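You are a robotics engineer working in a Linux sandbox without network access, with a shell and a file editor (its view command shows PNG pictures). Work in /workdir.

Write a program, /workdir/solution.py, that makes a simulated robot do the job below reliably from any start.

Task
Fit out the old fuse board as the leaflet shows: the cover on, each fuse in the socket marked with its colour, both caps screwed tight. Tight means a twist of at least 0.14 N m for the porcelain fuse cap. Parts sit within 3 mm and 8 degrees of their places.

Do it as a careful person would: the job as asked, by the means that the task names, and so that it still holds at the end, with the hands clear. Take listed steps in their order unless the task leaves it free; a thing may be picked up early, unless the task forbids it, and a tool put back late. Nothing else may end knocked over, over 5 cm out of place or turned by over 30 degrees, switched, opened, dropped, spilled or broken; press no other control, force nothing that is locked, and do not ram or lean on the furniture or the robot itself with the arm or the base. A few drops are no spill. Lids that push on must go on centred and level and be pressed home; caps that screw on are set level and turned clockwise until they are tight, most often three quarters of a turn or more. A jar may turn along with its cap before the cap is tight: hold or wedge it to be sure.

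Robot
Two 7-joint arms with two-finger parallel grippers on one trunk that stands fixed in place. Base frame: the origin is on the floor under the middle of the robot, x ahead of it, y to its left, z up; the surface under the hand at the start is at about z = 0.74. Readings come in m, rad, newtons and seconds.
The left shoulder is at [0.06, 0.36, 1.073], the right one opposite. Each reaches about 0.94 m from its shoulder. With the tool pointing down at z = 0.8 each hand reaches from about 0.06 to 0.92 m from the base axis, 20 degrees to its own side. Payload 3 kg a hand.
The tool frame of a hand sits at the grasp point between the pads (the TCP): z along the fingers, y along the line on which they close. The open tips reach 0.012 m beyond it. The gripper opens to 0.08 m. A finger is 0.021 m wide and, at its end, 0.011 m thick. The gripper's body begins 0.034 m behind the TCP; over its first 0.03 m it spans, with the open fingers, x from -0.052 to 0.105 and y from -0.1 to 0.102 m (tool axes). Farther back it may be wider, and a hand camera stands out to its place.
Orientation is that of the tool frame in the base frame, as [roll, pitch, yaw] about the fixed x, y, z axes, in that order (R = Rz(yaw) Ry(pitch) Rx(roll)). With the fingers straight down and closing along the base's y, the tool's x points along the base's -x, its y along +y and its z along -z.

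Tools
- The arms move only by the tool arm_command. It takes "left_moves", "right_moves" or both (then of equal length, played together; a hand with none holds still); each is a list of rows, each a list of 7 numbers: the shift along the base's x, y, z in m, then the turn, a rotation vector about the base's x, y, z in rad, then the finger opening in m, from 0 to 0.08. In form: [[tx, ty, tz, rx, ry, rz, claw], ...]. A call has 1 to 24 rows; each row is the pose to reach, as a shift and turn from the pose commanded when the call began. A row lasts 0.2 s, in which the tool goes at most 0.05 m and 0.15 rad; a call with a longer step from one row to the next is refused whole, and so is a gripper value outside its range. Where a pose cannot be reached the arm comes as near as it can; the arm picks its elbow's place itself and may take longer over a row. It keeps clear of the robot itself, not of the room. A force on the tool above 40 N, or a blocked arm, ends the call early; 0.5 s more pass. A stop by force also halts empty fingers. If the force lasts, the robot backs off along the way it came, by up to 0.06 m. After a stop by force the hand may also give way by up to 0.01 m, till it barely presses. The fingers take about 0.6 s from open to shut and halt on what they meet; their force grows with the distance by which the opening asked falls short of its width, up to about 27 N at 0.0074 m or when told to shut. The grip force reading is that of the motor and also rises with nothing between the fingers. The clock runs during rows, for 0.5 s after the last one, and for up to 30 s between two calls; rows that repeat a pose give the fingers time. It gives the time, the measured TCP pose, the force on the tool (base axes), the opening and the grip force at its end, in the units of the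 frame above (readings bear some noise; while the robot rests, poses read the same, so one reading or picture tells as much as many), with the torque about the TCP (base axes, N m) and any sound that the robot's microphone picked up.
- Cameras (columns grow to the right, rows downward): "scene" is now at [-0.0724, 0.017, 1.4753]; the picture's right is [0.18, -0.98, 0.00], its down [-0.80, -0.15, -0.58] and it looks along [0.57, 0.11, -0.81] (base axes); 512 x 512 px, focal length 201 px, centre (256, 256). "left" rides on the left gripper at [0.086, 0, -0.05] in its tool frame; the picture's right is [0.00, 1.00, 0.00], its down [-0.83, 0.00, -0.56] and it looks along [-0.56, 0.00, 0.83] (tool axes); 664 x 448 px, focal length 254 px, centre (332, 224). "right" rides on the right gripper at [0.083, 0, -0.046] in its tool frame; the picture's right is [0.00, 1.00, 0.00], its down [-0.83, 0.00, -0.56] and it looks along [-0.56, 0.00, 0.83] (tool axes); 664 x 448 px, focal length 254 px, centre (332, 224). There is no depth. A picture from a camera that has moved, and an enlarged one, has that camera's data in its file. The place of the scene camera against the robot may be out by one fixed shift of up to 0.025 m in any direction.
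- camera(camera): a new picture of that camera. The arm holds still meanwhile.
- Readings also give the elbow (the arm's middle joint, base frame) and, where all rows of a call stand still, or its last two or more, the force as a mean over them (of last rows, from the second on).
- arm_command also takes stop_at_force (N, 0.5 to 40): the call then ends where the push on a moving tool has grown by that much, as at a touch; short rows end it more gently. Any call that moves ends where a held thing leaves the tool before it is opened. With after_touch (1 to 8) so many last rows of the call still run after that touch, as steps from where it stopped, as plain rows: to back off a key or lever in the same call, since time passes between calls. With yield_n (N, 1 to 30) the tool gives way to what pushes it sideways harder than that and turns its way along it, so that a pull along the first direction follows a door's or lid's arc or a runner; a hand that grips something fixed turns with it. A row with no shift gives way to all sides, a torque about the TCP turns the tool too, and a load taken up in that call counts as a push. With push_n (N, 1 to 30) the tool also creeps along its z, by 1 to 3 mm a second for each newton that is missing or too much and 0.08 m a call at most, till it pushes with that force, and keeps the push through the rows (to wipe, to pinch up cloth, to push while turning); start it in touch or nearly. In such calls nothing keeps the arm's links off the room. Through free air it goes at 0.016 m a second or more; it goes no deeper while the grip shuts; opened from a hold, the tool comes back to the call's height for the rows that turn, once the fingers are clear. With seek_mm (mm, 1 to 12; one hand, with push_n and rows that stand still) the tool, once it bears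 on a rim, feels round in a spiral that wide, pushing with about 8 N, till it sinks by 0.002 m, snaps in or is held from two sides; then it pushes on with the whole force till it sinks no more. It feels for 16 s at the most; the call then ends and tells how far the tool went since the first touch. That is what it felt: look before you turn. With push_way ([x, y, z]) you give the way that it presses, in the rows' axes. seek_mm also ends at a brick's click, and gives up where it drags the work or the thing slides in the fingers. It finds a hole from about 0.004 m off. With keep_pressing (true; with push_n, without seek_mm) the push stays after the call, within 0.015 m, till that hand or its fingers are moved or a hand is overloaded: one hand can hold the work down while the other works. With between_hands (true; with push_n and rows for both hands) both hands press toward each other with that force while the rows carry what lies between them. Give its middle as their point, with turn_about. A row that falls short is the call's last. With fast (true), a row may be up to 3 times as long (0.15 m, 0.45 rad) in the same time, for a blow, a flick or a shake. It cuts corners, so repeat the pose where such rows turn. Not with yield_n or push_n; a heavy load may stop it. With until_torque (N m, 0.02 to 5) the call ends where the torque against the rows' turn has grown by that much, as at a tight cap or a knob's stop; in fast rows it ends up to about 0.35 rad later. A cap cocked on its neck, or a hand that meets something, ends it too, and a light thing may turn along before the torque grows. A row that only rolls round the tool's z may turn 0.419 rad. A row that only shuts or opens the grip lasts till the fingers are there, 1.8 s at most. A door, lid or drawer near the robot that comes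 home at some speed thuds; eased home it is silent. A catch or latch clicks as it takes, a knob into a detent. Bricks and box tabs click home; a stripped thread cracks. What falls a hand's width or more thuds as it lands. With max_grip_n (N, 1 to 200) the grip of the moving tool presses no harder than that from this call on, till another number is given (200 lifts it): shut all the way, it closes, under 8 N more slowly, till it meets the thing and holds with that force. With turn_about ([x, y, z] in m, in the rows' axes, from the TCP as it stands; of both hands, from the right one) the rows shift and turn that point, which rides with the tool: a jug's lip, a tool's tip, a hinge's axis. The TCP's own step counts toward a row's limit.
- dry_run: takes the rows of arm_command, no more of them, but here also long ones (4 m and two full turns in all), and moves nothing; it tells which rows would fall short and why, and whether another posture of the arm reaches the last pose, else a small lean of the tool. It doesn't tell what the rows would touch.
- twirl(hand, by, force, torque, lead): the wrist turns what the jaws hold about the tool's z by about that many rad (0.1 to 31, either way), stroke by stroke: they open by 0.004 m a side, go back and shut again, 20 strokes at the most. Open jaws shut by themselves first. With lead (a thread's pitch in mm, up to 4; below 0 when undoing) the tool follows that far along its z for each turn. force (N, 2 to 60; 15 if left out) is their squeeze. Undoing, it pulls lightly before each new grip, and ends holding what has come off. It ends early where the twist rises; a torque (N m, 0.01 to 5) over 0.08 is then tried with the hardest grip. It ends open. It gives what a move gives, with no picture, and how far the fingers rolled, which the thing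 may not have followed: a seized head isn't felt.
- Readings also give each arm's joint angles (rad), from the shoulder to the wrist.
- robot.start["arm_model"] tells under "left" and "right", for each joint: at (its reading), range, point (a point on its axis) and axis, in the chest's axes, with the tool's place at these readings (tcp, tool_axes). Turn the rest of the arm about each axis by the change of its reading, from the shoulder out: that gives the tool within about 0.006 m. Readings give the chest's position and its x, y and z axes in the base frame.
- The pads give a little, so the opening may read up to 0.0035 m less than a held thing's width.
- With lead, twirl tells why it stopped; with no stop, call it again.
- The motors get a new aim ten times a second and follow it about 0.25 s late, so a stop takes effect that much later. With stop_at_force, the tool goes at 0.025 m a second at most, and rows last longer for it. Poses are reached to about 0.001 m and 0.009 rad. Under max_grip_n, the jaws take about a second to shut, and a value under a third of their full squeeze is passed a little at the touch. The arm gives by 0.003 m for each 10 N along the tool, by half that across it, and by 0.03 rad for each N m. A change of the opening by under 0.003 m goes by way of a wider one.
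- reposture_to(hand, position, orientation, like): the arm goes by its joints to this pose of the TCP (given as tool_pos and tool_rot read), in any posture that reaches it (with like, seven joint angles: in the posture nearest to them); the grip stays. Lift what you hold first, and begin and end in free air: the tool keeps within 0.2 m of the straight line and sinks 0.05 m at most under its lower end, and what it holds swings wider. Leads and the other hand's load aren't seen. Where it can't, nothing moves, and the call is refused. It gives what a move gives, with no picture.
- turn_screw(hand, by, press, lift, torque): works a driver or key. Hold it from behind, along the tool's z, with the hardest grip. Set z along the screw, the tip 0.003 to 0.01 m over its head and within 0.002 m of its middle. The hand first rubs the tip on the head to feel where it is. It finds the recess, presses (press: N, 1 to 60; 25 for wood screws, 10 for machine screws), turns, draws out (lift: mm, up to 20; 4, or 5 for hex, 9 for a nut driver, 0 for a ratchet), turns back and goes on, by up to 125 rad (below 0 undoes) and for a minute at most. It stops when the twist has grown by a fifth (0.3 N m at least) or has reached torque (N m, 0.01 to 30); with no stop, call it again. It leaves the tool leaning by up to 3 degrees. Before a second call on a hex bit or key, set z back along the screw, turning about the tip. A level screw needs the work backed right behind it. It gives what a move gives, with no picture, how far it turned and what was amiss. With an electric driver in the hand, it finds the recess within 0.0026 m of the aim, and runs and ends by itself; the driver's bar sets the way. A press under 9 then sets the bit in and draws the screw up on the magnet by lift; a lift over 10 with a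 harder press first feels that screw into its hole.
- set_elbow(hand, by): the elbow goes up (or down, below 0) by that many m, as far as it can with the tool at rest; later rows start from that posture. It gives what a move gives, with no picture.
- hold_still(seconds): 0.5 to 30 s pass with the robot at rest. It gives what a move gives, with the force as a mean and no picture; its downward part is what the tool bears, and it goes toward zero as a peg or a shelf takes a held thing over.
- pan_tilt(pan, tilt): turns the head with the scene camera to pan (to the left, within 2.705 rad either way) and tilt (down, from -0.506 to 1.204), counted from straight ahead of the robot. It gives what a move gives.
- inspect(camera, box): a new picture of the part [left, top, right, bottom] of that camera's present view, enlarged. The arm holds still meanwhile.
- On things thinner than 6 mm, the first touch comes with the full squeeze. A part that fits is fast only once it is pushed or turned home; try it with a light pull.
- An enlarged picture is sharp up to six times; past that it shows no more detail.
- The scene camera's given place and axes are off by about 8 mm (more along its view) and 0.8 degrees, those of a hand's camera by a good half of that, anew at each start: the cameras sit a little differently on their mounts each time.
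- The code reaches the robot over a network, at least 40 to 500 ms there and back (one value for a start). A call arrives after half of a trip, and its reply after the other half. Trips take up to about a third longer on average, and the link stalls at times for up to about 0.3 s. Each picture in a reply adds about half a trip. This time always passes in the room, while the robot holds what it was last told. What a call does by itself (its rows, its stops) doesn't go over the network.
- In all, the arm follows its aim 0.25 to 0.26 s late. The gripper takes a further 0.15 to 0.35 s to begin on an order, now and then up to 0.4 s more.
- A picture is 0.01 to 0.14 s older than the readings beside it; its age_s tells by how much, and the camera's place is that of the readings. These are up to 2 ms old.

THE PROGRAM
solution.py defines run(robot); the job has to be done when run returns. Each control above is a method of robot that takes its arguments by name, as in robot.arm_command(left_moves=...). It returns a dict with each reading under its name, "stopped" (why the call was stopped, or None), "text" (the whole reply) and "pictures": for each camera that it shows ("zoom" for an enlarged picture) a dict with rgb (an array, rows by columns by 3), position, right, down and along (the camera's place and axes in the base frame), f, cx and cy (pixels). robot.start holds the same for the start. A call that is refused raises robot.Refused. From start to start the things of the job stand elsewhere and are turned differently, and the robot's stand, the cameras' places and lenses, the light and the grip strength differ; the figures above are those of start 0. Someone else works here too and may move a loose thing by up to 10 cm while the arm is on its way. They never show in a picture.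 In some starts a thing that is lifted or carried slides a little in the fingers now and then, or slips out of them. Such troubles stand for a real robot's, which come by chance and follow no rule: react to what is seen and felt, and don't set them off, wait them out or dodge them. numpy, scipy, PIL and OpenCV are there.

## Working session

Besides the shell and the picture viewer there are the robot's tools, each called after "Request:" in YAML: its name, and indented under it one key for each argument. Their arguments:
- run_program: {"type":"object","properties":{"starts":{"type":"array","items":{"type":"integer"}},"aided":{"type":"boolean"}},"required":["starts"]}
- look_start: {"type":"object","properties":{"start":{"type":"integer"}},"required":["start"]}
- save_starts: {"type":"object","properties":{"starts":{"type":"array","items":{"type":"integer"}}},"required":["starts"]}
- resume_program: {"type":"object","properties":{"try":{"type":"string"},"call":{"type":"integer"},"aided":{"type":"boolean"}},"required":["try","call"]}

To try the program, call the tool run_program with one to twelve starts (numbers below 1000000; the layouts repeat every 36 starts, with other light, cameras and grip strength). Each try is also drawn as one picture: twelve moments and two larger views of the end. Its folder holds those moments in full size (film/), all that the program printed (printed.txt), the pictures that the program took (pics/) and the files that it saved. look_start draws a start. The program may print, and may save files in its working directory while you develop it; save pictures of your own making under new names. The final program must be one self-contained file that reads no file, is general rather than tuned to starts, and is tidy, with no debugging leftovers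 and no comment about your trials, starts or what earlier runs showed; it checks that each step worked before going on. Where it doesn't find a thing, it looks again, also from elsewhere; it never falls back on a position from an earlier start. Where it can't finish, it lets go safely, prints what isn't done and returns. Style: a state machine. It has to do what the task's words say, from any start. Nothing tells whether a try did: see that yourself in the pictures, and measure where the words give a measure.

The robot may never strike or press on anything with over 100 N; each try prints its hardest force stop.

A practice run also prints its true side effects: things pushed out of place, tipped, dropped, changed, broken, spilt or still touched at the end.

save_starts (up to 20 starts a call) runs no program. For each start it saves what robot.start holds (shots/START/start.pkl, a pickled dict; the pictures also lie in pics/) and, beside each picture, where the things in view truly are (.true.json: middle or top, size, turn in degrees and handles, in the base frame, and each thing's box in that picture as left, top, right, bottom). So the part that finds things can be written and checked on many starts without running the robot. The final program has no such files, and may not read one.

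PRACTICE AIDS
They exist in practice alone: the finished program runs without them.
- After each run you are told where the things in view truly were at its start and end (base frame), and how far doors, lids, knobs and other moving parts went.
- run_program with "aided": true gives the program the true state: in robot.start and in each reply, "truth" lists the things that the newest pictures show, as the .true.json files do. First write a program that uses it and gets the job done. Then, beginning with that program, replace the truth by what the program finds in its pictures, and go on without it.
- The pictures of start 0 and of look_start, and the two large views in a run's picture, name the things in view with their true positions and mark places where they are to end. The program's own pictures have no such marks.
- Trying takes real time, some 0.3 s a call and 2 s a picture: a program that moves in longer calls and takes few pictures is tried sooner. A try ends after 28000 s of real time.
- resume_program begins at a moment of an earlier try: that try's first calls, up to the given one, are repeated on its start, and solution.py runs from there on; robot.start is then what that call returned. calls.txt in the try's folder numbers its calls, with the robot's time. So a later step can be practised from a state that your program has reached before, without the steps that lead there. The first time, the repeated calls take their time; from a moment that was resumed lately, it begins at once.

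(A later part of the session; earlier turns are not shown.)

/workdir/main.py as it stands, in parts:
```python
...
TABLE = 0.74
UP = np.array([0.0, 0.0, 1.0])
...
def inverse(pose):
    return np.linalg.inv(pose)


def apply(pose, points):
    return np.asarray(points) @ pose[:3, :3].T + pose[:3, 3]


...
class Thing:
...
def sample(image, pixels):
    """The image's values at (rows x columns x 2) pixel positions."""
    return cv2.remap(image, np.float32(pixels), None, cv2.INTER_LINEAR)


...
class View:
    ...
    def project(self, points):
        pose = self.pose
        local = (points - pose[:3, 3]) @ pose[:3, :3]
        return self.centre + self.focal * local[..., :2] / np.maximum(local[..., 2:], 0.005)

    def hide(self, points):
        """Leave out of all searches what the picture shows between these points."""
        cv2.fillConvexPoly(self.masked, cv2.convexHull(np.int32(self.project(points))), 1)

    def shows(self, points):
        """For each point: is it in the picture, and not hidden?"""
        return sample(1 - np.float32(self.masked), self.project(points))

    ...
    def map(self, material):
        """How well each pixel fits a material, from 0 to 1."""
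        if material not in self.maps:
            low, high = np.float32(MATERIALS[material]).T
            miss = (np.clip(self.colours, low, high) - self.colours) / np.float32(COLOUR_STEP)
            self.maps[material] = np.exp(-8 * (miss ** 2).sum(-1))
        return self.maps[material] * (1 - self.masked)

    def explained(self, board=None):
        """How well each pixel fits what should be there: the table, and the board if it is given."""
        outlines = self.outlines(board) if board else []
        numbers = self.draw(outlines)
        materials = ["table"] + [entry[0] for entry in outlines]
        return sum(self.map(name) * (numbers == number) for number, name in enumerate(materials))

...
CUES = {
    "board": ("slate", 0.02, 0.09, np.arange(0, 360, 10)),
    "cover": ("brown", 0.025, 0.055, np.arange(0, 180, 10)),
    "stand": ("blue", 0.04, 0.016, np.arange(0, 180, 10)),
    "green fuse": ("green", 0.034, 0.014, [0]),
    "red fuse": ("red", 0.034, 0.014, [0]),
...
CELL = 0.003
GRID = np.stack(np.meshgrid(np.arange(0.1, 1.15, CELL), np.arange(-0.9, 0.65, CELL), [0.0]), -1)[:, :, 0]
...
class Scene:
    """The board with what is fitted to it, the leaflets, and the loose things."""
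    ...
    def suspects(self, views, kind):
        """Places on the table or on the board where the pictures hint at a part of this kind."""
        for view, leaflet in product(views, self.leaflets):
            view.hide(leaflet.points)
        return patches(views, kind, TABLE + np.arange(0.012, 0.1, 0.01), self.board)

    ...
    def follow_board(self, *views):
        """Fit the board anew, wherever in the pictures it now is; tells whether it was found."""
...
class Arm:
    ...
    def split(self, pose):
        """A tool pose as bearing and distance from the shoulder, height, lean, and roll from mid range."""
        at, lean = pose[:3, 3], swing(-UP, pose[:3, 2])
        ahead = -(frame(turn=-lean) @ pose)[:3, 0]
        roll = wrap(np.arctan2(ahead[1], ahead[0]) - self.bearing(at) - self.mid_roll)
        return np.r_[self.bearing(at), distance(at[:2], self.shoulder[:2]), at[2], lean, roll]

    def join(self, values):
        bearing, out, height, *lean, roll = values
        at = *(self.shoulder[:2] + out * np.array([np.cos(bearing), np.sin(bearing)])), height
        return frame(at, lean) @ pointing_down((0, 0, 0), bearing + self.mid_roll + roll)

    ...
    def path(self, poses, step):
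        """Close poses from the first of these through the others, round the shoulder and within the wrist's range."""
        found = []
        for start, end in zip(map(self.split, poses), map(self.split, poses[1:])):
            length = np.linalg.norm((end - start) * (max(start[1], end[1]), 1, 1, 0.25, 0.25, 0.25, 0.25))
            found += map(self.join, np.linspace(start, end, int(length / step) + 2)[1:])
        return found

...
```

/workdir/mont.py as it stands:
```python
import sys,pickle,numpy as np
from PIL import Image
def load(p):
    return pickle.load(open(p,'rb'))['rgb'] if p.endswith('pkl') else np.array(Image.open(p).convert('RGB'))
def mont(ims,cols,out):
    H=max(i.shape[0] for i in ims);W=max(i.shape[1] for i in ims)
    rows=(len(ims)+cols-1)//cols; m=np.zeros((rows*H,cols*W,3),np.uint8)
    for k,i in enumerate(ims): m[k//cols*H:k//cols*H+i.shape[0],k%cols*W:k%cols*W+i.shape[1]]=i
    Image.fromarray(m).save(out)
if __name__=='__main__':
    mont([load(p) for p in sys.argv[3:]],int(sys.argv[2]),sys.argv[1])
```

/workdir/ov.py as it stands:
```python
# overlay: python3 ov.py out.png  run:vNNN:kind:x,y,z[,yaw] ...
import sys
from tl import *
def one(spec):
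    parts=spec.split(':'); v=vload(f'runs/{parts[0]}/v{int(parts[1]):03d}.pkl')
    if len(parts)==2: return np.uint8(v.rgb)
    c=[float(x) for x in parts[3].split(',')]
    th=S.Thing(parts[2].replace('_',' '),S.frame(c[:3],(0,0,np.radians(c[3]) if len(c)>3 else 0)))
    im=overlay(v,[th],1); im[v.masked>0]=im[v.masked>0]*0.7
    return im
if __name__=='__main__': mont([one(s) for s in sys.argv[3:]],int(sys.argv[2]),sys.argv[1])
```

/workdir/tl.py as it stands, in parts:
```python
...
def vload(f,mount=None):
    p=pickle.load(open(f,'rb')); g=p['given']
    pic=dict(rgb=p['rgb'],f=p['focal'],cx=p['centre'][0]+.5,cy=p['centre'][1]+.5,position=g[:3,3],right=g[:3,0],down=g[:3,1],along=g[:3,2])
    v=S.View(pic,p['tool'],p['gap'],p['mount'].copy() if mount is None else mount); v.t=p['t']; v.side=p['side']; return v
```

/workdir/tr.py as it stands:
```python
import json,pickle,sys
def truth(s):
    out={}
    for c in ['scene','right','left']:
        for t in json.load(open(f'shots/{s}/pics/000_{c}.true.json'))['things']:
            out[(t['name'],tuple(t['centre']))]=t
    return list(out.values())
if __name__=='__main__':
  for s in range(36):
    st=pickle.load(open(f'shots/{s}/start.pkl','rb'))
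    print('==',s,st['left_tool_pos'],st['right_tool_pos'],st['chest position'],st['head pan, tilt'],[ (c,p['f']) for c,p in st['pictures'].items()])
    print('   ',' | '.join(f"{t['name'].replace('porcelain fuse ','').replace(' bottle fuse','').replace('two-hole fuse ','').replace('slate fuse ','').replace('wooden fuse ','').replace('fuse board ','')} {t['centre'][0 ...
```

View /workdir/o.png

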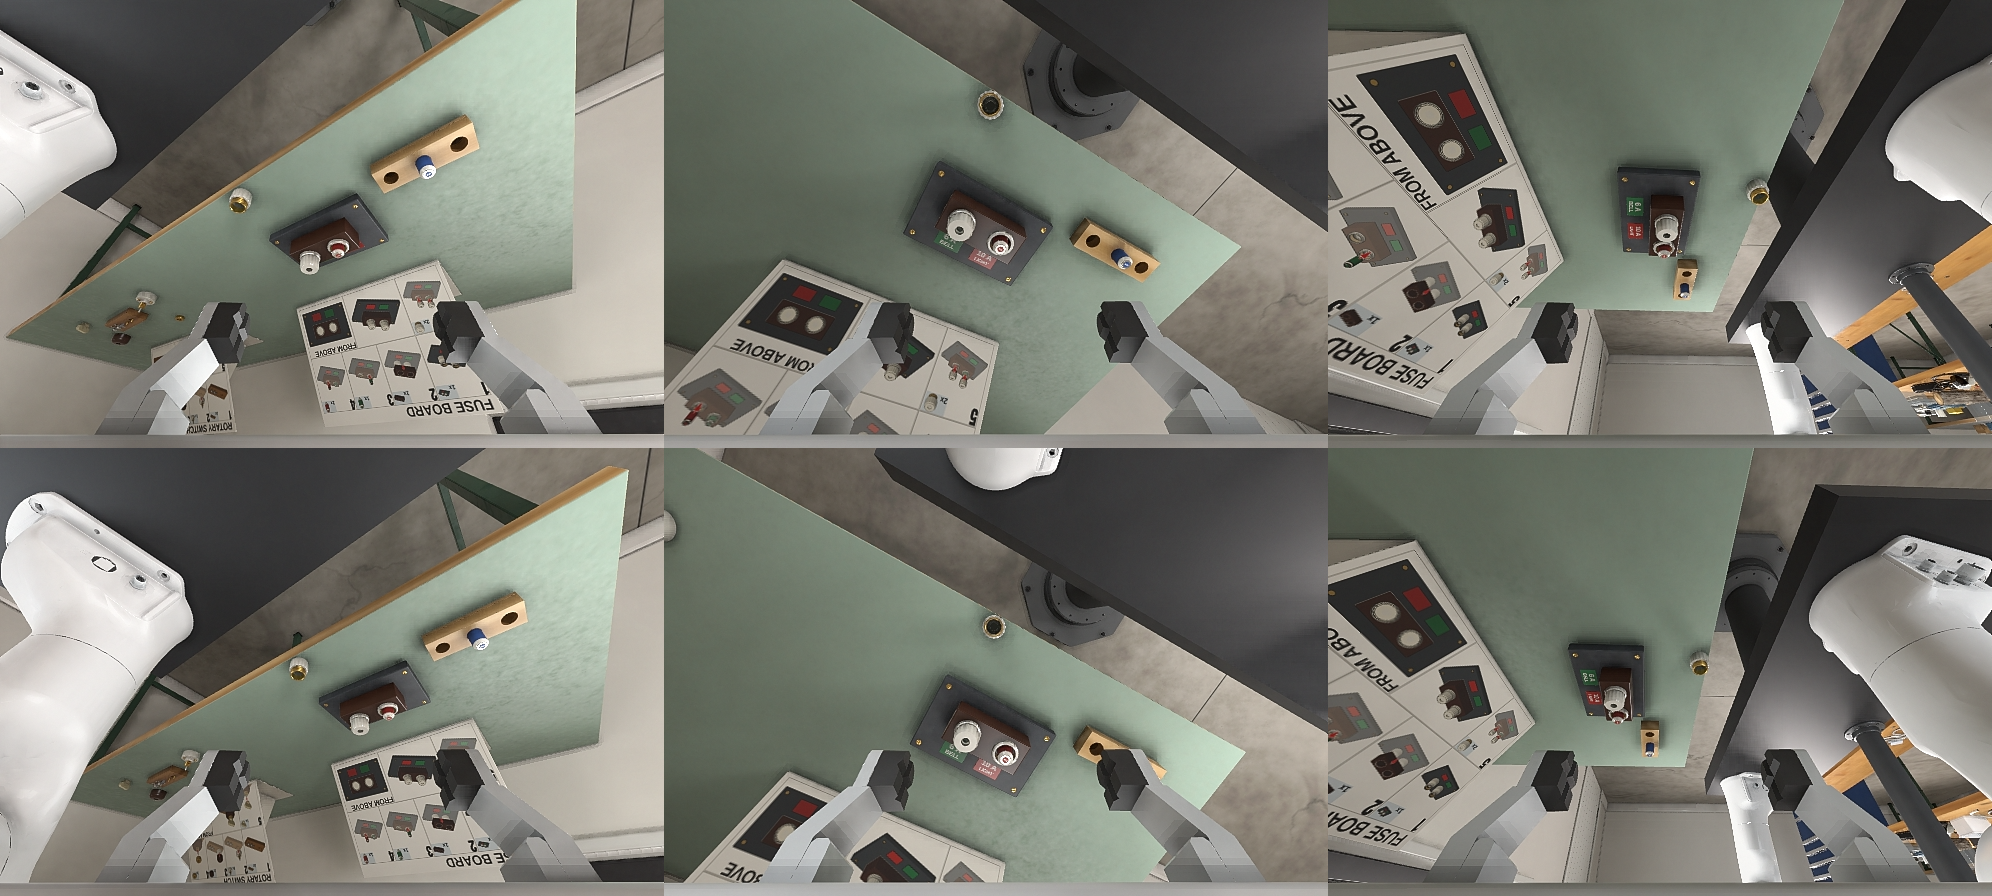

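```bash
cd /workdir && export OMP_NUM_THREADS=1 OPENBLAS_NUM_THREADS=1 && cat > w1.py <<'EOF'
# collect search triples with truth
import glob,re,pickle,os,numpy as np
cases=[]
for run in sorted(glob.glob('runs/0[234]*')):
    f=run+'/log.txt'
    if not os.path.exists(f) or not glob.glob(run+'/tr*.pkl'): continue
    L=open(f).read().split('\n'); i=0
    while i<len(L):
        m=re.match(r"[0-9.]+ SEARCH \[\('([a-z ]+)'",L[i])
        if not m: i+=1; continue
        kind=m.group(1); j=i+1; whole=[]; truths=[]; ids=[]
        while j<len(L) and not re.match(r"[0-9.]+ [A-Z_]+ ",L[j]):
            m=re.match(r"\s+v(\d+) whole",L[j])
            if m: whole.append(int(m.group(1)))
            m=re.match(r"\s+TRUTH (\[.*?\]) yaw (\S+) tilt (\S+)",L[j])
            if m: truths.append((tuple(eval(m.group(1))),float(m.group(3))))
            m=re.match(r"\s+IDENTIFY v(\d+)",L[j])
            if m: ids.append(int(m.group(1)))
            j+=1
        tr=[(n,n+1,n+2) for n in whole[::3] if n+1 in whole and n+2 in whole]
        if ids and truths:
            d=pickle.load(open(f'{run}/id{ids[0]:03d}.pkl','rb'))
            if 'leaflets' in d:
                for t in tr: cases.append(dict(run=run,kind=kind,views=t,truths=sorted(set(truths)),leaflets=d['leaflets']))
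        i=j
pickle.dump(cases,open('cases.pkl','wb')); print(len(cases))
from collections import Counter
print(Counter((c['kind']) for c in cases)); print(Counter(c['run'] for c in cases))
EOF
python3 w1.py
cat > w2.py <<'EOF'
import sys
from tl import *
cases=pickle.load(open('cases.pkl','rb'))
ranks=[]
for c in cases:
    if len(sys.argv)>1 and c['kind'] not in sys.argv[1]: continue
    V=[vload(f"{c['run']}/v{n:03d}.pkl") for n in c['views']]
    p=pickle.load(open(f"{c['run']}/v{c['views'][0]:03d}.pkl",'rb'))
    if not p.get('board'): continue
    sc=S.Scene(S.Thing('board',p['board'][0],shape=p['board'][1])); sc.leaflets=[S.Thing('leaflet',q) for q in c['leaflets']]
    sc.follow_board(*V)
    T=[t for t in c['truths'] if not (abs(t[0][2]-0.809)<0.002 and t[1]<2)]
    T=[t for t in T if sum(v.shows(np.array([[t[0]]]))[0,0]>0.5 for v in V)>=2]
    if not T: continue
    t0=time.time(); sus=sc.suspects(V,c['kind']); dt=time.time()-t0
    out=[]
    for t in T:
        d=np.linalg.norm(np.array(sus).reshape(-1,3)-t[0],axis=1); k=np.nonzero(d<0.035)[0]
        out.append((int(k[0]) if len(k) else 99, round(float(d[k[0]])*1000) if len(k) else -1, t)); ranks.append(out[-1][0])
    if max(o[0] for o in out)>=len(out) or '-v' in sys.argv: print(c['run'][5:],c['kind'][:5],c['views'][0],'n',len(sus),out,'%.1fs'%dt,flush=True)
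r=np.array(ranks); print(len(r),'rank0',(r==0).sum(),'<2',(r<2).sum(),'<3',(r<3).sum(),'<6',(r<6).sum(),'miss',(r==99).sum())
EOF
time python3 w2.py
```

```text
166
Counter({'cap': 64, 'green fuse': 50, 'cover': 29, 'red fuse': 23})
Counter({'runs/036_start3': 18, 'runs/039_start31': 18, 'runs/039_start13': 16, 'runs/040_start8': 16, 'runs/036_start26': 13, 'runs/039_start9': 12, 'runs/040_start26': 11, 'runs/036_start12': 10, 'runs/040_start17': 9, 'runs/036_start14': 6, 'runs/040_start24': 6, 'runs/036_start8': 5, 'runs/039_start1': 5, 'runs/039_start26': 5, 'runs/036_start1': 4, 'runs/039_start29': 3, 'runs/040_start1': 3, 'runs/040_start13': 3, 'runs/039_start22': 2, 'runs/039_start4': 1})
036_start12 cap 113 n 30 [(2, 6, ((0.664, -0.153, 0.756), 0.0))] 1.9s
036_start3 green 33 n 0 [(99, -1, ((1.011, -0.135, 0.011), 90.0))] 1.7s
036_start3 green 39 n 0 [(99, -1, ((1.011, -0.135, 0.011), 90.0))] 1.6s
036_start3 green 42 n 1 [(99, -1, ((1.011, -0.135, 0.011), 90.0))] 1.7s
036_start3 green 48 n 1 [(99, -1, ((1.011, -0.135, 0.011), 90.0))] 1.7s
036_start3 green 54 n 2 [(99, -1, ((1.011, -0.135, 0.011), 90.0))] 1.6s
036_start3 green 57 n 2 [(99, -1, ((1.011, -0.135, 0.011), 90.0))] 1.7s
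036_start3 green 60 n 0 [(99, -1, ((1.011, -0.135, 0.011), 90.0))] 1.7s
036_start3 green 63 n 0 [(99, -1, ((1.011, -0.135, 0.011), 90.0))] 1.7s
036_start3 green 66 n 0 [(99, -1, ((1.011, -0.135, 0.011), 90.0))] 1.9s
036_start3 green 72 n 1 [(99, -1, ((1.011, -0.135, 0.011), 90.0))] 1.8s
036_start3 green 78 n 1 [(99, -1, ((1.011, -0.135, 0.011), 90.0))] 1.7s
036_start3 green 81 n 3 [(99, -1, ((1.011, -0.135, 0.011), 90.0))] 1.7s
036_start3 green 87 n 2 [(99, -1, ((1.011, -0.135, 0.011), 90.0))] 1.8s
036_start3 green 90 n 2 [(99, -1, ((1.011, -0.135, 0.011), 90.0))] 1.6s
036_start3 green 93 n 0 [(99, -1, ((1.011, -0.135, 0.011), 90.0))] 1.7s
036_start3 green 96 n 0 [(99, -1, ((1.011, -0.135, 0.011), 90.0))] 1.6s
039_start31 green 33 n 0 [(99, -1, ((0.395, 0.121, 0.011), 90.0))] 1.4s
039_start31 green 48 n 2 [(99, -1, ((0.395, 0.121, 0.011), 90.0))] 1.3s
039_start31 green 54 n 2 [(99, -1, ((0.395, 0.121, 0.011), 90.0))] 1.1s
039_start31 green 66 n 0 [(99, -1, ((0.395, 0.121, 0.011), 90.0))] 1.1s
039_start31 green 69 n 0 [(99, -1, ((0.395, 0.121, 0.011), 90.0))] 1.2s
039_start31 green 72 n 0 [(99, -1, ((0.395, 0.121, 0.011), 90.0))] 1.1s
039_start31 green 87 n 1 [(99, -1, ((0.395, 0.121, 0.011), 90.0))] 1.2s
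039_start31 green 93 n 3 [(99, -1, ((0.395, 0.121, 0.011), 90.0))] 1.1s
039_start31 green 108 n 0 [(99, -1, ((0.395, 0.121, 0.011), 90.0))] 1.1s
039_start31 green 111 n 0 [(99, -1, ((0.395, 0.121, 0.011), 90.0))] 1.1s
040_start1 cap 49 n 37 [(5, 26, ((0.431, 0.004, 0.756), 0.0)), (2, 9, ((0.647, 0.013, 0.817), 0.0))] 1.1s
040_start17 cap 59 n 74 [(0, 6, ((0.363, -0.117, 0.756), 0.0)), (2, 13, ((0.433, 0.0, 0.756), 180.0))] 1.2s
040_start17 cap 65 n 52 [(0, 7, ((0.363, -0.117, 0.756), 0.0)), (2, 12, ((0.429, 0.0, 0.756), 180.0))] 1.2s
040_start17 cap 79 n 52 [(1, 13, ((0.425, 0.001, 0.756), 180.0))] 1.2s
040_start17 cap 87 n 64 [(1, 11, ((0.425, 0.001, 0.756), 180.0))] 1.2s
040_start24 cap 63 n 42 [(1, 12, ((0.598, 0.117, 0.756), 180.0))] 1.1s
040_start26 cap 28 n 71 [(0, 6, ((0.653, -0.215, 0.756), 0.0)), (44, 18, ((0.665, 0.106, 0.757), 90.0))] 1.1s
040_start26 cap 42 n 64 [(31, 15, ((0.665, 0.106, 0.757), 90.0))] 1.1s
040_start26 cap 57 n 66 [(39, 15, ((0.665, 0.106, 0.757), 90.0))] 1.1s
040_start26 cap 66 n 41 [(29, 21, ((0.665, 0.106, 0.757), 90.0))] 1.1s
040_start26 cap 74 n 61 [(29, 15, ((0.665, 0.106, 0.757), 90.0))] 1.0s
040_start26 cap 89 n 65 [(47, 15, ((0.665, 0.106, 0.757), 90.0))] 1.1s
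040_start26 cap 92 n 44 [(37, 18, ((0.665, 0.106, 0.757), 90.0))] 1.1s
040_start26 cap 101 n 44 [(2, 14, ((0.665, 0.106, 0.757), 90.0))] 1.1s
040_start26 cap 107 n 45 [(2, 13, ((0.668, 0.103, 0.757), 90.0))] 1.1s
040_start26 cap 113 n 45 [(2, 12, ((0.688, 0.114, 0.761), 153.0))] 1.1s
040_start8 cap 36 n 30 [(99, -1, ((0.289, -0.239, 0.756), 180.0))] 1.1s
040_start8 cap 48 n 33 [(8, 31, ((0.289, -0.239, 0.756), 180.0))] 1.2s
040_start8 cap 57 n 29 [(99, -1, ((0.289, -0.239, 0.756), 180.0))] 1.1s
040_start8 cap 69 n 55 [(30, 28, ((0.289, -0.239, 0.756), 180.0))] 1.1s
040_start8 cap 99 n 19 [(99, -1, ((0.289, -0.239, 0.756), 180.0))] 1.1s
040_start8 cap 111 n 31 [(9, 34, ((0.289, -0.239, 0.756), 180.0))] 1.1s
040_start8 cap 120 n 52 [(7, 9, ((0.289, -0.239, 0.756), 180.0))] 1.1s
040_start8 cap 135 n 32 [(7, 31, ((0.289, -0.239, 0.756), 180.0))] 1.3s
040_start8 cap 144 n 36 [(99, -1, ((0.289, -0.239, 0.756), 180.0))] 1.2s
040_start8 cap 153 n 62 [(33, 28, ((0.289, -0.239, 0.756), 180.0))] 1.2s
040_start8 cap 186 n 15 [(99, -1, ((0.289, -0.239, 0.756), 180.0))] 1.2s
040_start8 cap 198 n 27 [(10, 34, ((0.289, -0.239, 0.756), 180.0))] 1.1s
168 rank0 104 <2 115 <3 122 <6 123 miss 31
real	4m16.553s
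user	4m11.437s
sys	0m9.805s
```

```bash
cd /workdir && export OMP_NUM_THREADS=1 OPENBLAS_NUM_THREADS=1 && python3 ov.py o.png 3 040_start26:42 040_start26:43 040_start26:44 040_start26:66 040_start26:67 040_start26:68 040_start26:101 040_start26:102 040_start26:103
```

```text
(no output)
```

View /workdir/o.png

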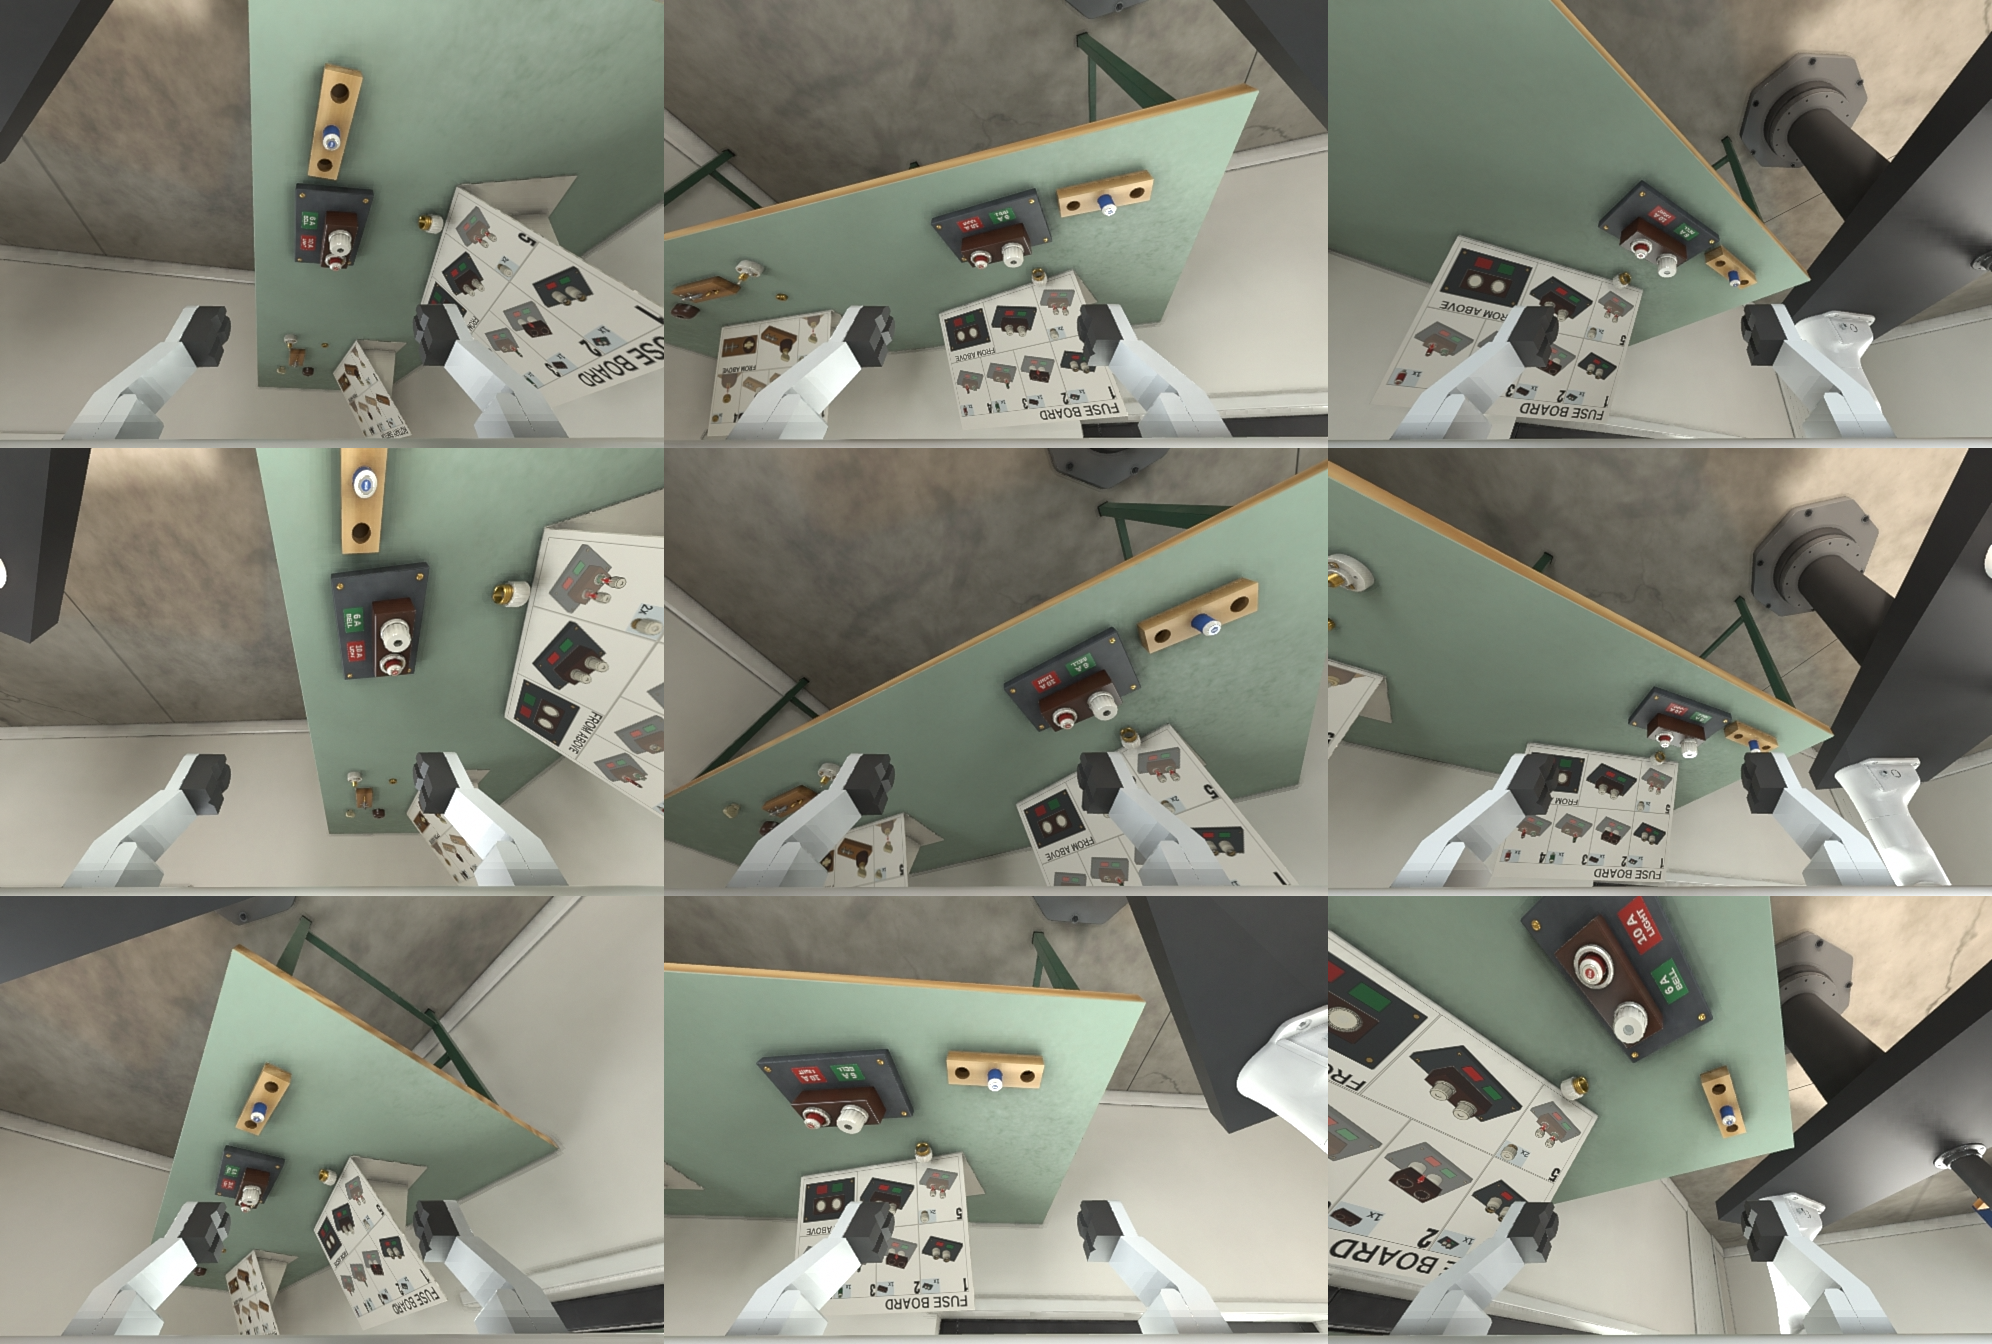

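```bash
cd /workdir && export OMP_NUM_THREADS=1 OPENBLAS_NUM_THREADS=1 && cat > w3.py <<'EOF'
import sys,os
from tl import *
from main import *
cases=pickle.load(open('cases.pkl','rb'))
if not os.path.exists('cases2.pkl'):
    out=[]
    for c in cases:
        V=[vload(f"{c['run']}/v{n:03d}.pkl") for n in c['views']]
        p=pickle.load(open(f"{c['run']}/v{c['views'][0]:03d}.pkl",'rb'))
        if not p.get('board'): continue
        T=[t for t in c['truths'] if not (abs(t[0][2]-0.809)<0.002 and t[1]<2) and t[0][2]>0.7]
        T=[t for t in T if sum(v.shows(np.array([[t[0]]]))[0,0]>0.5 for v in V)>=2]
        if not T: continue
        sc=S.Scene(S.Thing('board',p['board'][0],shape=p['board'][1])); sc.follow_board(*V)
        out.append(dict(c,truths=T,board=(sc.board.pose,sc.board.shape)))
    pickle.dump(out,open('cases2.pkl','wb'))
cases=pickle.load(open('cases2.pkl','rb'))
def pat(views, kind, heights, board, mats, mode):
    radius=CUES[kind][2]
    narrow, wide = ((int(factor * radius / CELL) | 1,) * 2 for factor in (1.7, 5))
    grounds = [view.explained(board) for view in views]
    images = [np.dstack([np.maximum(np.max([view.map(m) for m in mats],0) - ground, 0), ground]) for view, ground in zip(views, grounds)]
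    over=(np.abs(apply(inverse(board.pose),GRID)[...,:2])<(0.11,0.075)).all(-1)
    layers = []
    for height in heights:
        plans = [sample(image, view.project(GRID + height * UP)) for view, image in zip(views, images)]
        plan, ground = cv2.split(np.sort(plans, axis=0)[len(views) // 2])
        patch = cv2.blur(cv2.blur(plan, narrow), narrow) - 0.7 * cv2.blur(plan, wide)
        if mode&1 and height>TABLE+0.035: patch*=over
        layers.append((patch, patch * cv2.blur(ground, wide) ** 2))
    patch, strength = np.max(layers, axis=0)
    places = GRID + np.take(heights, np.argmax(layers, axis=0)[0])[..., None] * UP
    peaks = (patch == cv2.dilate(patch, np.ones(narrow))) & (strength > 0.005)
    o=np.argsort(-strength[peaks])
    return places[peaks][o], strength[peaks][o]
variants={'p1':(('porcelain',),1),'pb0':(('porcelain','brass'),0),'pb1':(('porcelain','brass'),1),'pbh1':(('porcelain','brass','hole'),1),'b1':(('brass',),1)}
R={k:[] for k in variants}
for c in cases:
    if c['kind']!='cap': continue
    V=[vload(f"{c['run']}/v{n:03d}.pkl") for n in c['views']]
    board=Thing('board',c['board'][0],shape=c['board'][1])
    for v in V:
        for q in c['leaflets']: v.hide(Thing('leaflet',q).points)
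    line=[]
    for name,(mats,mode) in variants.items():
        sus,st=pat(V,'cap',TABLE + np.arange(0.012, 0.1, 0.01),board,mats,mode)
        o=[]
        for t in c['truths']:
            d=np.linalg.norm(sus-t[0],axis=1); k=np.nonzero(d<0.035)[0]; o.append(int(k[0]) if len(k) else 99); R[name].append(o[-1])
        line.append(f"{name} {o}")
        if name=='pbh1': top=[(np.round(s,2).tolist(),round(float(x),3)) for s,x in zip(sus[:4],st)]
    print(c['run'][5:],c['views'][0],' '.join(line),[t[1] for t in c['truths']],top,flush=True)
for k,r in R.items():
    r=np.array(r); print(k,len(r),'rank0',(r==0).sum(),'<2',(r<2).sum(),'<3',(r<3).sum(),'<6',(r<6).sum(),'miss',(r==99).sum())
EOF
time python3 w3.py
```

```text
036_start1 48 p1 [1, 0] pb0 [1, 0] pb1 [1, 0] pbh1 [1, 0] b1 [99, 6] [0.0, 0.0] [([0.75, 0.08, 0.76], 0.456), ([0.43, 0.01, 0.76], 0.308), ([1.12, -0.39, 0.75], 0.261), ([0.42, 0.11, 0.77], 0.19)]
036_start1 72 p1 [0] pb0 [0] pb1 [0] pbh1 [0] b1 [99] [0.0] [([0.51, -0.03, 0.76], 0.447), ([1.12, -0.39, 0.75], 0.405), ([0.48, 0.05, 0.77], 0.213), ([0.42, 0.12, 0.77], 0.2)]
036_start12 113 p1 [2] pb0 [2] pb1 [1] pbh1 [1] b1 [4] [0.0] [([0.49, -0.62, 0.75], 0.315), ([0.66, -0.15, 0.76], 0.304), ([0.61, -0.67, 0.75], 0.232), ([0.43, -0.1, 0.83], 0.175)]
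036_start14 63 p1 [0, 1] pb0 [0, 1] pb1 [0, 1] pbh1 [0, 1] b1 [99, 7] [0.0, 0.0] [([0.52, -0.01, 0.76], 0.453), ([0.56, -0.08, 0.76], 0.45), ([0.34, -0.11, 0.83], 0.199), ([0.37, 0.1, 0.77], 0.18)]
036_start14 78 p1 [0] pb0 [0] pb1 [0] pbh1 [0] b1 [99] [0.0] [([0.52, -0.0, 0.76], 0.458), ([0.39, -0.1, 0.8], 0.223), ([0.38, 0.1, 0.77], 0.217), ([0.39, -0.63, 0.75], 0.199)]
036_start14 86 p1 [0] pb0 [0] pb1 [0] pbh1 [0] b1 [4] [90.0] [([0.44, -0.28, 0.75], 0.415), ([0.51, -0.67, 0.75], 0.256), ([0.39, -0.63, 0.75], 0.175), ([0.38, 0.09, 0.75], 0.174)]
036_start14 96 p1 [0] pb0 [0] pb1 [0] pbh1 [0] b1 [2] [90.0] [([0.44, -0.28, 0.75], 0.434), ([0.39, -0.62, 0.75], 0.313), ([0.51, -0.67, 0.75], 0.281), ([0.35, -0.12, 0.83], 0.263)]
036_start8 66 p1 [1, 0] pb0 [0, 1] pb1 [0, 1] pbh1 [0, 1] b1 [2, 6] [90.0, 0.0] [([0.47, -0.25, 0.78], 0.394), ([0.52, 0.13, 0.77], 0.368), ([0.38, -0.01, 0.75], 0.211), ([0.38, -0.06, 0.8], 0.205)]
039_start1 52 p1 [1, 0] pb0 [1, 0] pb1 [1, 0] pbh1 [2, 0] b1 [99, 3] [0.0, 90.0] [([0.73, 0.06, 0.76], 0.341), ([0.68, 0.02, 0.82], 0.273), ([0.43, 0.0, 0.76], 0.222), ([0.48, 0.06, 0.77], 0.163)]
039_start1 61 p1 [1, 0] pb0 [2, 0] pb1 [1, 0] pbh1 [1, 0] b1 [99, 2] [0.0, 90.0] [([0.55, 0.18, 0.76], 0.455), ([0.43, 0.0, 0.76], 0.244), ([0.48, 0.06, 0.77], 0.179), ([0.42, 0.12, 0.77], 0.165)]
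039_start1 76 p1 [1, 0] pb0 [2, 0] pb1 [1, 0] pbh1 [1, 0] b1 [99, 2] [0.0, 90.0] [([0.55, 0.18, 0.76], 0.454), ([0.44, 0.0, 0.76], 0.259), ([0.48, 0.06, 0.77], 0.168), ([0.42, 0.12, 0.77], 0.167)]
039_start13 76 p1 [0] pb0 [0] pb1 [0] pbh1 [0] b1 [0] [180.0] [([0.69, 0.15, 0.76], 0.397), ([0.49, 0.05, 0.77], 0.162), ([0.55, -0.01, 0.77], 0.161), ([0.75, -0.1, 0.8], 0.113)]
039_start13 84 p1 [0] pb0 [0] pb1 [0] pbh1 [0] b1 [0] [180.0] [([0.69, 0.15, 0.76], 0.412), ([0.56, -0.02, 0.75], 0.194), ([0.5, 0.05, 0.77], 0.185), ([0.75, -0.1, 0.8], 0.105)]
039_start13 92 p1 [0] pb0 [0] pb1 [0] pbh1 [0] b1 [0] [180.0] [([0.69, 0.15, 0.76], 0.417), ([0.56, -0.02, 0.75], 0.197), ([0.49, 0.05, 0.77], 0.184), ([0.75, -0.1, 0.8], 0.104)]
039_start13 100 p1 [0] pb0 [0] pb1 [0] pbh1 [0] b1 [0] [180.0] [([0.69, 0.15, 0.76], 0.412), ([0.56, -0.02, 0.75], 0.194), ([0.5, 0.05, 0.77], 0.179), ([0.75, -0.1, 0.8], 0.111)]
039_start13 117 p1 [0] pb0 [0] pb1 [0] pbh1 [0] b1 [2] [90.0] [([0.53, 0.19, 0.76], 0.455), ([0.48, 0.07, 0.77], 0.219), ([0.55, -0.01, 0.77], 0.186), ([0.56, -0.03, 0.75], 0.182)]
039_start13 128 p1 [0] pb0 [0] pb1 [0] pbh1 [0] b1 [4] [0.0] [([0.72, -0.12, 0.83], 0.391), ([0.79, -0.08, 0.78], 0.232), ([0.55, -0.01, 0.77], 0.207), ([1.07, -0.52, 0.75], 0.201)]
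039_start13 134 p1 [0] pb0 [0] pb1 [0] pbh1 [0] b1 [4] [0.0] [([0.72, -0.11, 0.83], 0.384), ([0.79, -0.09, 0.77], 0.237), ([0.55, -0.01, 0.77], 0.21), ([1.07, -0.52, 0.75], 0.196)]
039_start13 140 p1 [0] pb0 [0] pb1 [0] pbh1 [0] b1 [4] [0.0] [([0.72, -0.11, 0.83], 0.387), ([0.79, -0.09, 0.77], 0.253), ([0.55, -0.01, 0.77], 0.211), ([1.07, -0.52, 0.75], 0.209)]
039_start13 146 p1 [0] pb0 [0] pb1 [0] pbh1 [0] b1 [4] [0.0] [([0.72, -0.12, 0.83], 0.396), ([0.79, -0.09, 0.77], 0.24), ([0.55, -0.01, 0.77], 0.208), ([1.07, -0.52, 0.75], 0.204)]
039_start13 152 p1 [0] pb0 [0] pb1 [0] pbh1 [0] b1 [4] [0.0] [([0.72, -0.12, 0.83], 0.384), ([0.79, -0.09, 0.77], 0.236), ([0.55, -0.01, 0.77], 0.206), ([1.07, -0.52, 0.75], 0.192)]
039_start13 158 p1 [0] pb0 [0] pb1 [0] pbh1 [0] b1 [4] [0.0] [([0.72, -0.12, 0.83], 0.382), ([0.79, -0.09, 0.77], 0.259), ([0.55, -0.01, 0.77], 0.209), ([1.07, -0.52, 0.75], 0.198)]
039_start13 164 p1 [0] pb0 [0] pb1 [0] pbh1 [0] b1 [4] [0.0] [([0.72, -0.12, 0.83], 0.388), ([0.79, -0.09, 0.77], 0.255), ([0.55, -0.01, 0.77], 0.208), ([1.07, -0.52, 0.75], 0.2)]
039_start29 36 p1 [1, 0] pb0 [1, 0] pb1 [1, 0] pbh1 [1, 0] b1 [99, 99] [0.0, 0.0] [([0.63, -0.24, 0.76], 0.407), ([0.59, -0.19, 0.76], 0.393), ([1.04, -0.56, 0.75], 0.183), ([0.58, -0.12, 0.75], 0.112)]
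039_start29 52 p1 [0] pb0 [0] pb1 [0] pbh1 [0] b1 [4] [0.0] [([0.71, -0.14, 0.83], 0.379), ([1.04, -0.56, 0.75], 0.161), ([1.15, -0.49, 0.75], 0.158), ([0.45, 0.01, 0.77], 0.149)]
039_start4 28 p1 [0, 1] pb0 [0, 1] pb1 [0, 1] pbh1 [0, 1] b1 [5, 2] [0.0, 90.0] [([0.64, 0.16, 0.76], 0.446), ([0.82, -0.13, 0.75], 0.415), ([0.73, -0.07, 0.82], 0.219), ([1.07, -0.45, 0.75], 0.191)]
040_start1 49 p1 [2, 1] pb0 [6, 3] pb1 [3, 2] pbh1 [3, 1] b1 [99, 3] [0.0, 0.0] [([1.15, -0.25, 0.76], 0.379), ([0.64, 0.01, 0.83], 0.353), ([1.12, -0.38, 0.75], 0.329), ([0.43, 0.0, 0.76], 0.245)]
040_start1 61 p1 [0] pb0 [0] pb1 [0] pbh1 [0] b1 [99] [0.0] [([0.54, -0.03, 0.76], 0.406), ([1.12, -0.39, 0.75], 0.376), ([1.0, -0.45, 0.75], 0.221), ([0.48, 0.05, 0.77], 0.211)]
040_start17 59 p1 [0, 1] pb0 [1, 0] pb1 [1, 0] pbh1 [1, 0] b1 [99, 0] [0.0, 180.0] [([0.43, 0.0, 0.75], 0.445), ([0.36, -0.12, 0.76], 0.442), ([0.43, 0.24, 0.75], 0.167), ([0.44, 0.36, 0.75], 0.142)]
040_start17 65 p1 [0, 1] pb0 [0, 1] pb1 [0, 1] pbh1 [1, 0] b1 [99, 0] [0.0, 180.0] [([0.43, 0.0, 0.76], 0.444), ([0.36, -0.11, 0.76], 0.443), ([0.43, 0.23, 0.76], 0.201), ([0.43, 0.36, 0.76], 0.17)]
040_start17 79 p1 [0] pb0 [0] pb1 [0] pbh1 [0] b1 [0] [180.0] [([0.42, 0.0, 0.75], 0.447), ([0.43, 0.23, 0.75], 0.184), ([0.43, 0.35, 0.76], 0.151), ([0.43, 0.33, 0.77], 0.098)]
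040_start17 87 p1 [0] pb0 [0] pb1 [0] pbh1 [0] b1 [0] [180.0] [([0.42, 0.0, 0.76], 0.448), ([0.43, 0.23, 0.76], 0.191), ([0.43, 0.35, 0.76], 0.11), ([0.84, 0.45, 0.77], 0.061)]
040_start17 96 p1 [0] pb0 [0] pb1 [0] pbh1 [0] b1 [0] [90.0] [([0.4, -0.02, 0.75], 0.455), ([0.43, 0.22, 0.76], 0.192), ([0.43, 0.35, 0.76], 0.127), ([0.51, -0.22, 0.79], 0.087)]
040_start24 63 p1 [1] pb0 [0] pb1 [0] pbh1 [0] b1 [0] [180.0] [([0.6, 0.12, 0.76], 0.416), ([1.12, -0.39, 0.75], 0.273), ([1.0, -0.45, 0.75], 0.178), ([0.42, 0.11, 0.77], 0.153)]
040_start24 69 p1 [0] pb0 [0] pb1 [0] pbh1 [0] b1 [0] [180.0] [([0.59, 0.12, 0.76], 0.436), ([0.42, 0.12, 0.77], 0.2), ([1.15, -0.25, 0.76], 0.177), ([0.48, 0.06, 0.77], 0.172)]
040_start24 80 p1 [0] pb0 [0] pb1 [0] pbh1 [0] b1 [0] [180.0] [([0.67, 0.12, 0.75], 0.444), ([0.42, 0.12, 0.77], 0.22), ([0.48, 0.06, 0.77], 0.181), ([1.15, -0.25, 0.76], 0.16)]
040_start24 89 p1 [0] pb0 [0] pb1 [0] pbh1 [0] b1 [0] [90.0] [([0.67, -0.19, 0.75], 0.445), ([1.15, -0.28, 0.76], 0.289), ([0.99, -0.45, 0.75], 0.265), ([1.15, -0.31, 0.77], 0.202)]
040_start26 28 p1 [0, 23] pb0 [0, 4] pb1 [0, 3] pbh1 [0, 3] b1 [7, 1] [0.0, 90.0] [([0.66, -0.22, 0.76], 0.442), ([1.08, -0.43, 0.75], 0.237), ([0.97, -0.49, 0.75], 0.189), ([0.66, 0.1, 0.75], 0.169)]
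040_start26 42 p1 [16] pb0 [2] pb1 [2] pbh1 [2] b1 [1] [90.0] [([1.08, -0.42, 0.75], 0.233), ([0.97, -0.49, 0.75], 0.196), ([0.66, 0.1, 0.75], 0.17), ([0.38, 0.08, 0.77], 0.148)]
040_start26 57 p1 [20] pb0 [3] pb1 [2] pbh1 [2] b1 [1] [90.0] [([1.08, -0.43, 0.75], 0.265), ([0.96, -0.49, 0.75], 0.185), ([0.66, 0.1, 0.75], 0.174), ([0.38, 0.08, 0.77], 0.152)]
040_start26 66 p1 [23] pb0 [3] pb1 [2] pbh1 [2] b1 [0] [90.0] [([0.96, -0.49, 0.75], 0.197), ([0.54, -0.02, 0.79], 0.155), ([0.66, 0.1, 0.75], 0.152), ([0.45, 0.0, 0.77], 0.13)]
040_start26 74 p1 [14] pb0 [3] pb1 [2] pbh1 [2] b1 [1] [90.0] [([1.08, -0.42, 0.75], 0.242), ([0.96, -0.49, 0.75], 0.195), ([0.66, 0.1, 0.75], 0.173), ([0.38, 0.08, 0.77], 0.154)]
040_start26 89 p1 [25] pb0 [3] pb1 [2] pbh1 [2] b1 [1] [90.0] [([1.08, -0.42, 0.75], 0.232), ([0.96, -0.49, 0.75], 0.198), ([0.66, 0.1, 0.75], 0.169), ([0.38, 0.08, 0.77], 0.165)]
040_start26 92 p1 [28] pb0 [5] pb1 [2] pbh1 [2] b1 [1] [90.0] [([0.96, -0.49, 0.75], 0.2), ([0.45, 0.0, 0.77], 0.144), ([0.66, 0.1, 0.75], 0.141), ([0.7, -0.08, 0.79], 0.102)]
040_start26 101 p1 [0] pb0 [4] pb1 [1] pbh1 [1] b1 [0] [90.0] [([0.38, 0.08, 0.77], 0.199), ([0.67, 0.11, 0.75], 0.19), ([0.44, 0.02, 0.77], 0.173), ([0.68, -0.07, 0.79], 0.065)]
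040_start26 107 p1 [1] pb0 [3] pb1 [1] pbh1 [1] b1 [1] [90.0] [([0.38, 0.08, 0.77], 0.224), ([0.67, 0.1, 0.75], 0.198), ([0.45, 0.02, 0.77], 0.185), ([0.98, -0.02, 0.75], 0.092)]
040_start26 113 p1 [1] pb0 [4] pb1 [2] pbh1 [2] b1 [3] [153.0] [([0.38, 0.08, 0.77], 0.222), ([0.45, 0.02, 0.77], 0.189), ([0.69, 0.11, 0.75], 0.089), ([0.98, -0.02, 0.75], 0.085)]
040_start26 131 p1 [0] pb0 [0] pb1 [0] pbh1 [0] b1 [1] [90.0] [([0.79, -0.25, 0.75], 0.452), ([1.08, -0.43, 0.75], 0.385), ([0.96, -0.49, 0.75], 0.352), ([1.15, -0.36, 0.77], 0.123)]
040_start8 36 p1 [99] pb0 [5] pb1 [3] pbh1 [4] b1 [3] [180.0] [([0.38, 0.11, 0.75], 0.206), ([0.38, -0.01, 0.75], 0.203), ([0.38, -0.06, 0.81], 0.163), ([0.38, 0.08, 0.77], 0.145)]
040_start8 48 p1 [3] pb0 [4] pb1 [4] pbh1 [4] b1 [3] [180.0] [([0.38, -0.06, 0.81], 0.209), ([0.38, -0.01, 0.75], 0.208), ([0.38, 0.11, 0.75], 0.202), ([0.38, 0.08, 0.77], 0.158)]
040_start8 57 p1 [99] pb0 [4] pb1 [5] pbh1 [5] b1 [4] [180.0] [([0.39, -0.06, 0.8], 0.228), ([0.38, -0.01, 0.75], 0.219), ([0.38, 0.01, 0.77], 0.135), ([0.38, 0.03, 0.75], 0.127)]
040_start8 69 p1 [16] pb0 [28] pb1 [14] pbh1 [20] b1 [2] [180.0] [([0.37, -0.01, 0.77], 0.19), ([0.37, 0.08, 0.77], 0.169), ([0.37, 0.01, 0.77], 0.115), ([0.5, 0.23, 0.77], 0.059)]
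040_start8 99 p1 [99] pb0 [3] pb1 [3] pbh1 [3] b1 [3] [180.0] [([0.39, -0.73, 0.75], 0.398), ([0.52, -0.77, 0.75], 0.248), ([0.42, -0.84, 0.77], 0.173), ([0.29, -0.24, 0.75], 0.079)]
040_start8 111 p1 [8] pb0 [99] pb1 [99] pbh1 [3] b1 [2] [180.0] [([0.38, -0.01, 0.75], 0.193), ([0.37, 0.11, 0.75], 0.152), ([0.38, -0.06, 0.8], 0.142), ([0.28, -0.24, 0.76], 0.13)]
040_start8 120 p1 [2] pb0 [6] pb1 [3] pbh1 [3] b1 [4] [180.0] [([0.38, -0.01, 0.75], 0.195), ([0.38, 0.11, 0.75], 0.17), ([0.37, 0.08, 0.77], 0.148), ([0.28, -0.24, 0.75], 0.127)]
040_start8 135 p1 [3] pb0 [4] pb1 [4] pbh1 [4] b1 [4] [180.0] [([0.38, -0.06, 0.81], 0.213), ([0.38, -0.01, 0.75], 0.208), ([0.38, 0.11, 0.75], 0.2), ([0.38, 0.08, 0.77], 0.158)]
040_start8 144 p1 [99] pb0 [3] pb1 [4] pbh1 [5] b1 [4] [180.0] [([0.39, -0.06, 0.8], 0.227), ([0.38, -0.01, 0.75], 0.217), ([0.38, 0.01, 0.77], 0.117), ([0.38, 0.03, 0.75], 0.112)]
040_start8 153 p1 [16] pb0 [26] pb1 [11] pbh1 [22] b1 [2] [180.0] [([0.37, -0.01, 0.77], 0.202), ([0.37, 0.08, 0.77], 0.175), ([0.41, 0.23, 0.77], 0.058), ([0.5, 0.23, 0.77], 0.057)]
040_start8 186 p1 [99] pb0 [3] pb1 [3] pbh1 [3] b1 [3] [180.0] [([0.39, -0.73, 0.75], 0.397), ([0.52, -0.77, 0.75], 0.223), ([0.42, -0.84, 0.77], 0.175), ([0.29, -0.24, 0.75], 0.077)]
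040_start8 198 p1 [6] pb0 [99] pb1 [99] pbh1 [2] b1 [2] [180.0] [([0.38, -0.01, 0.75], 0.203), ([0.38, -0.06, 0.81], 0.171), ([0.28, -0.24, 0.76], 0.13), ([0.36, 0.11, 0.75], 0.103)]
p1 72 rank0 37 <2 51 <3 54 <6 56 miss 5
pb0 72 rank0 37 <2 45 <3 49 <6 66 miss 2
pb1 72 rank0 37 <2 50 <3 58 <6 68 miss 2
pbh1 72 rank0 37 <2 50 <3 59 <6 70 miss 0
b1 72 rank0 15 <2 23 <3 33 <6 55 miss 13
real	6m3.232s
user	6m0.189s
sys	0m16.010s
```

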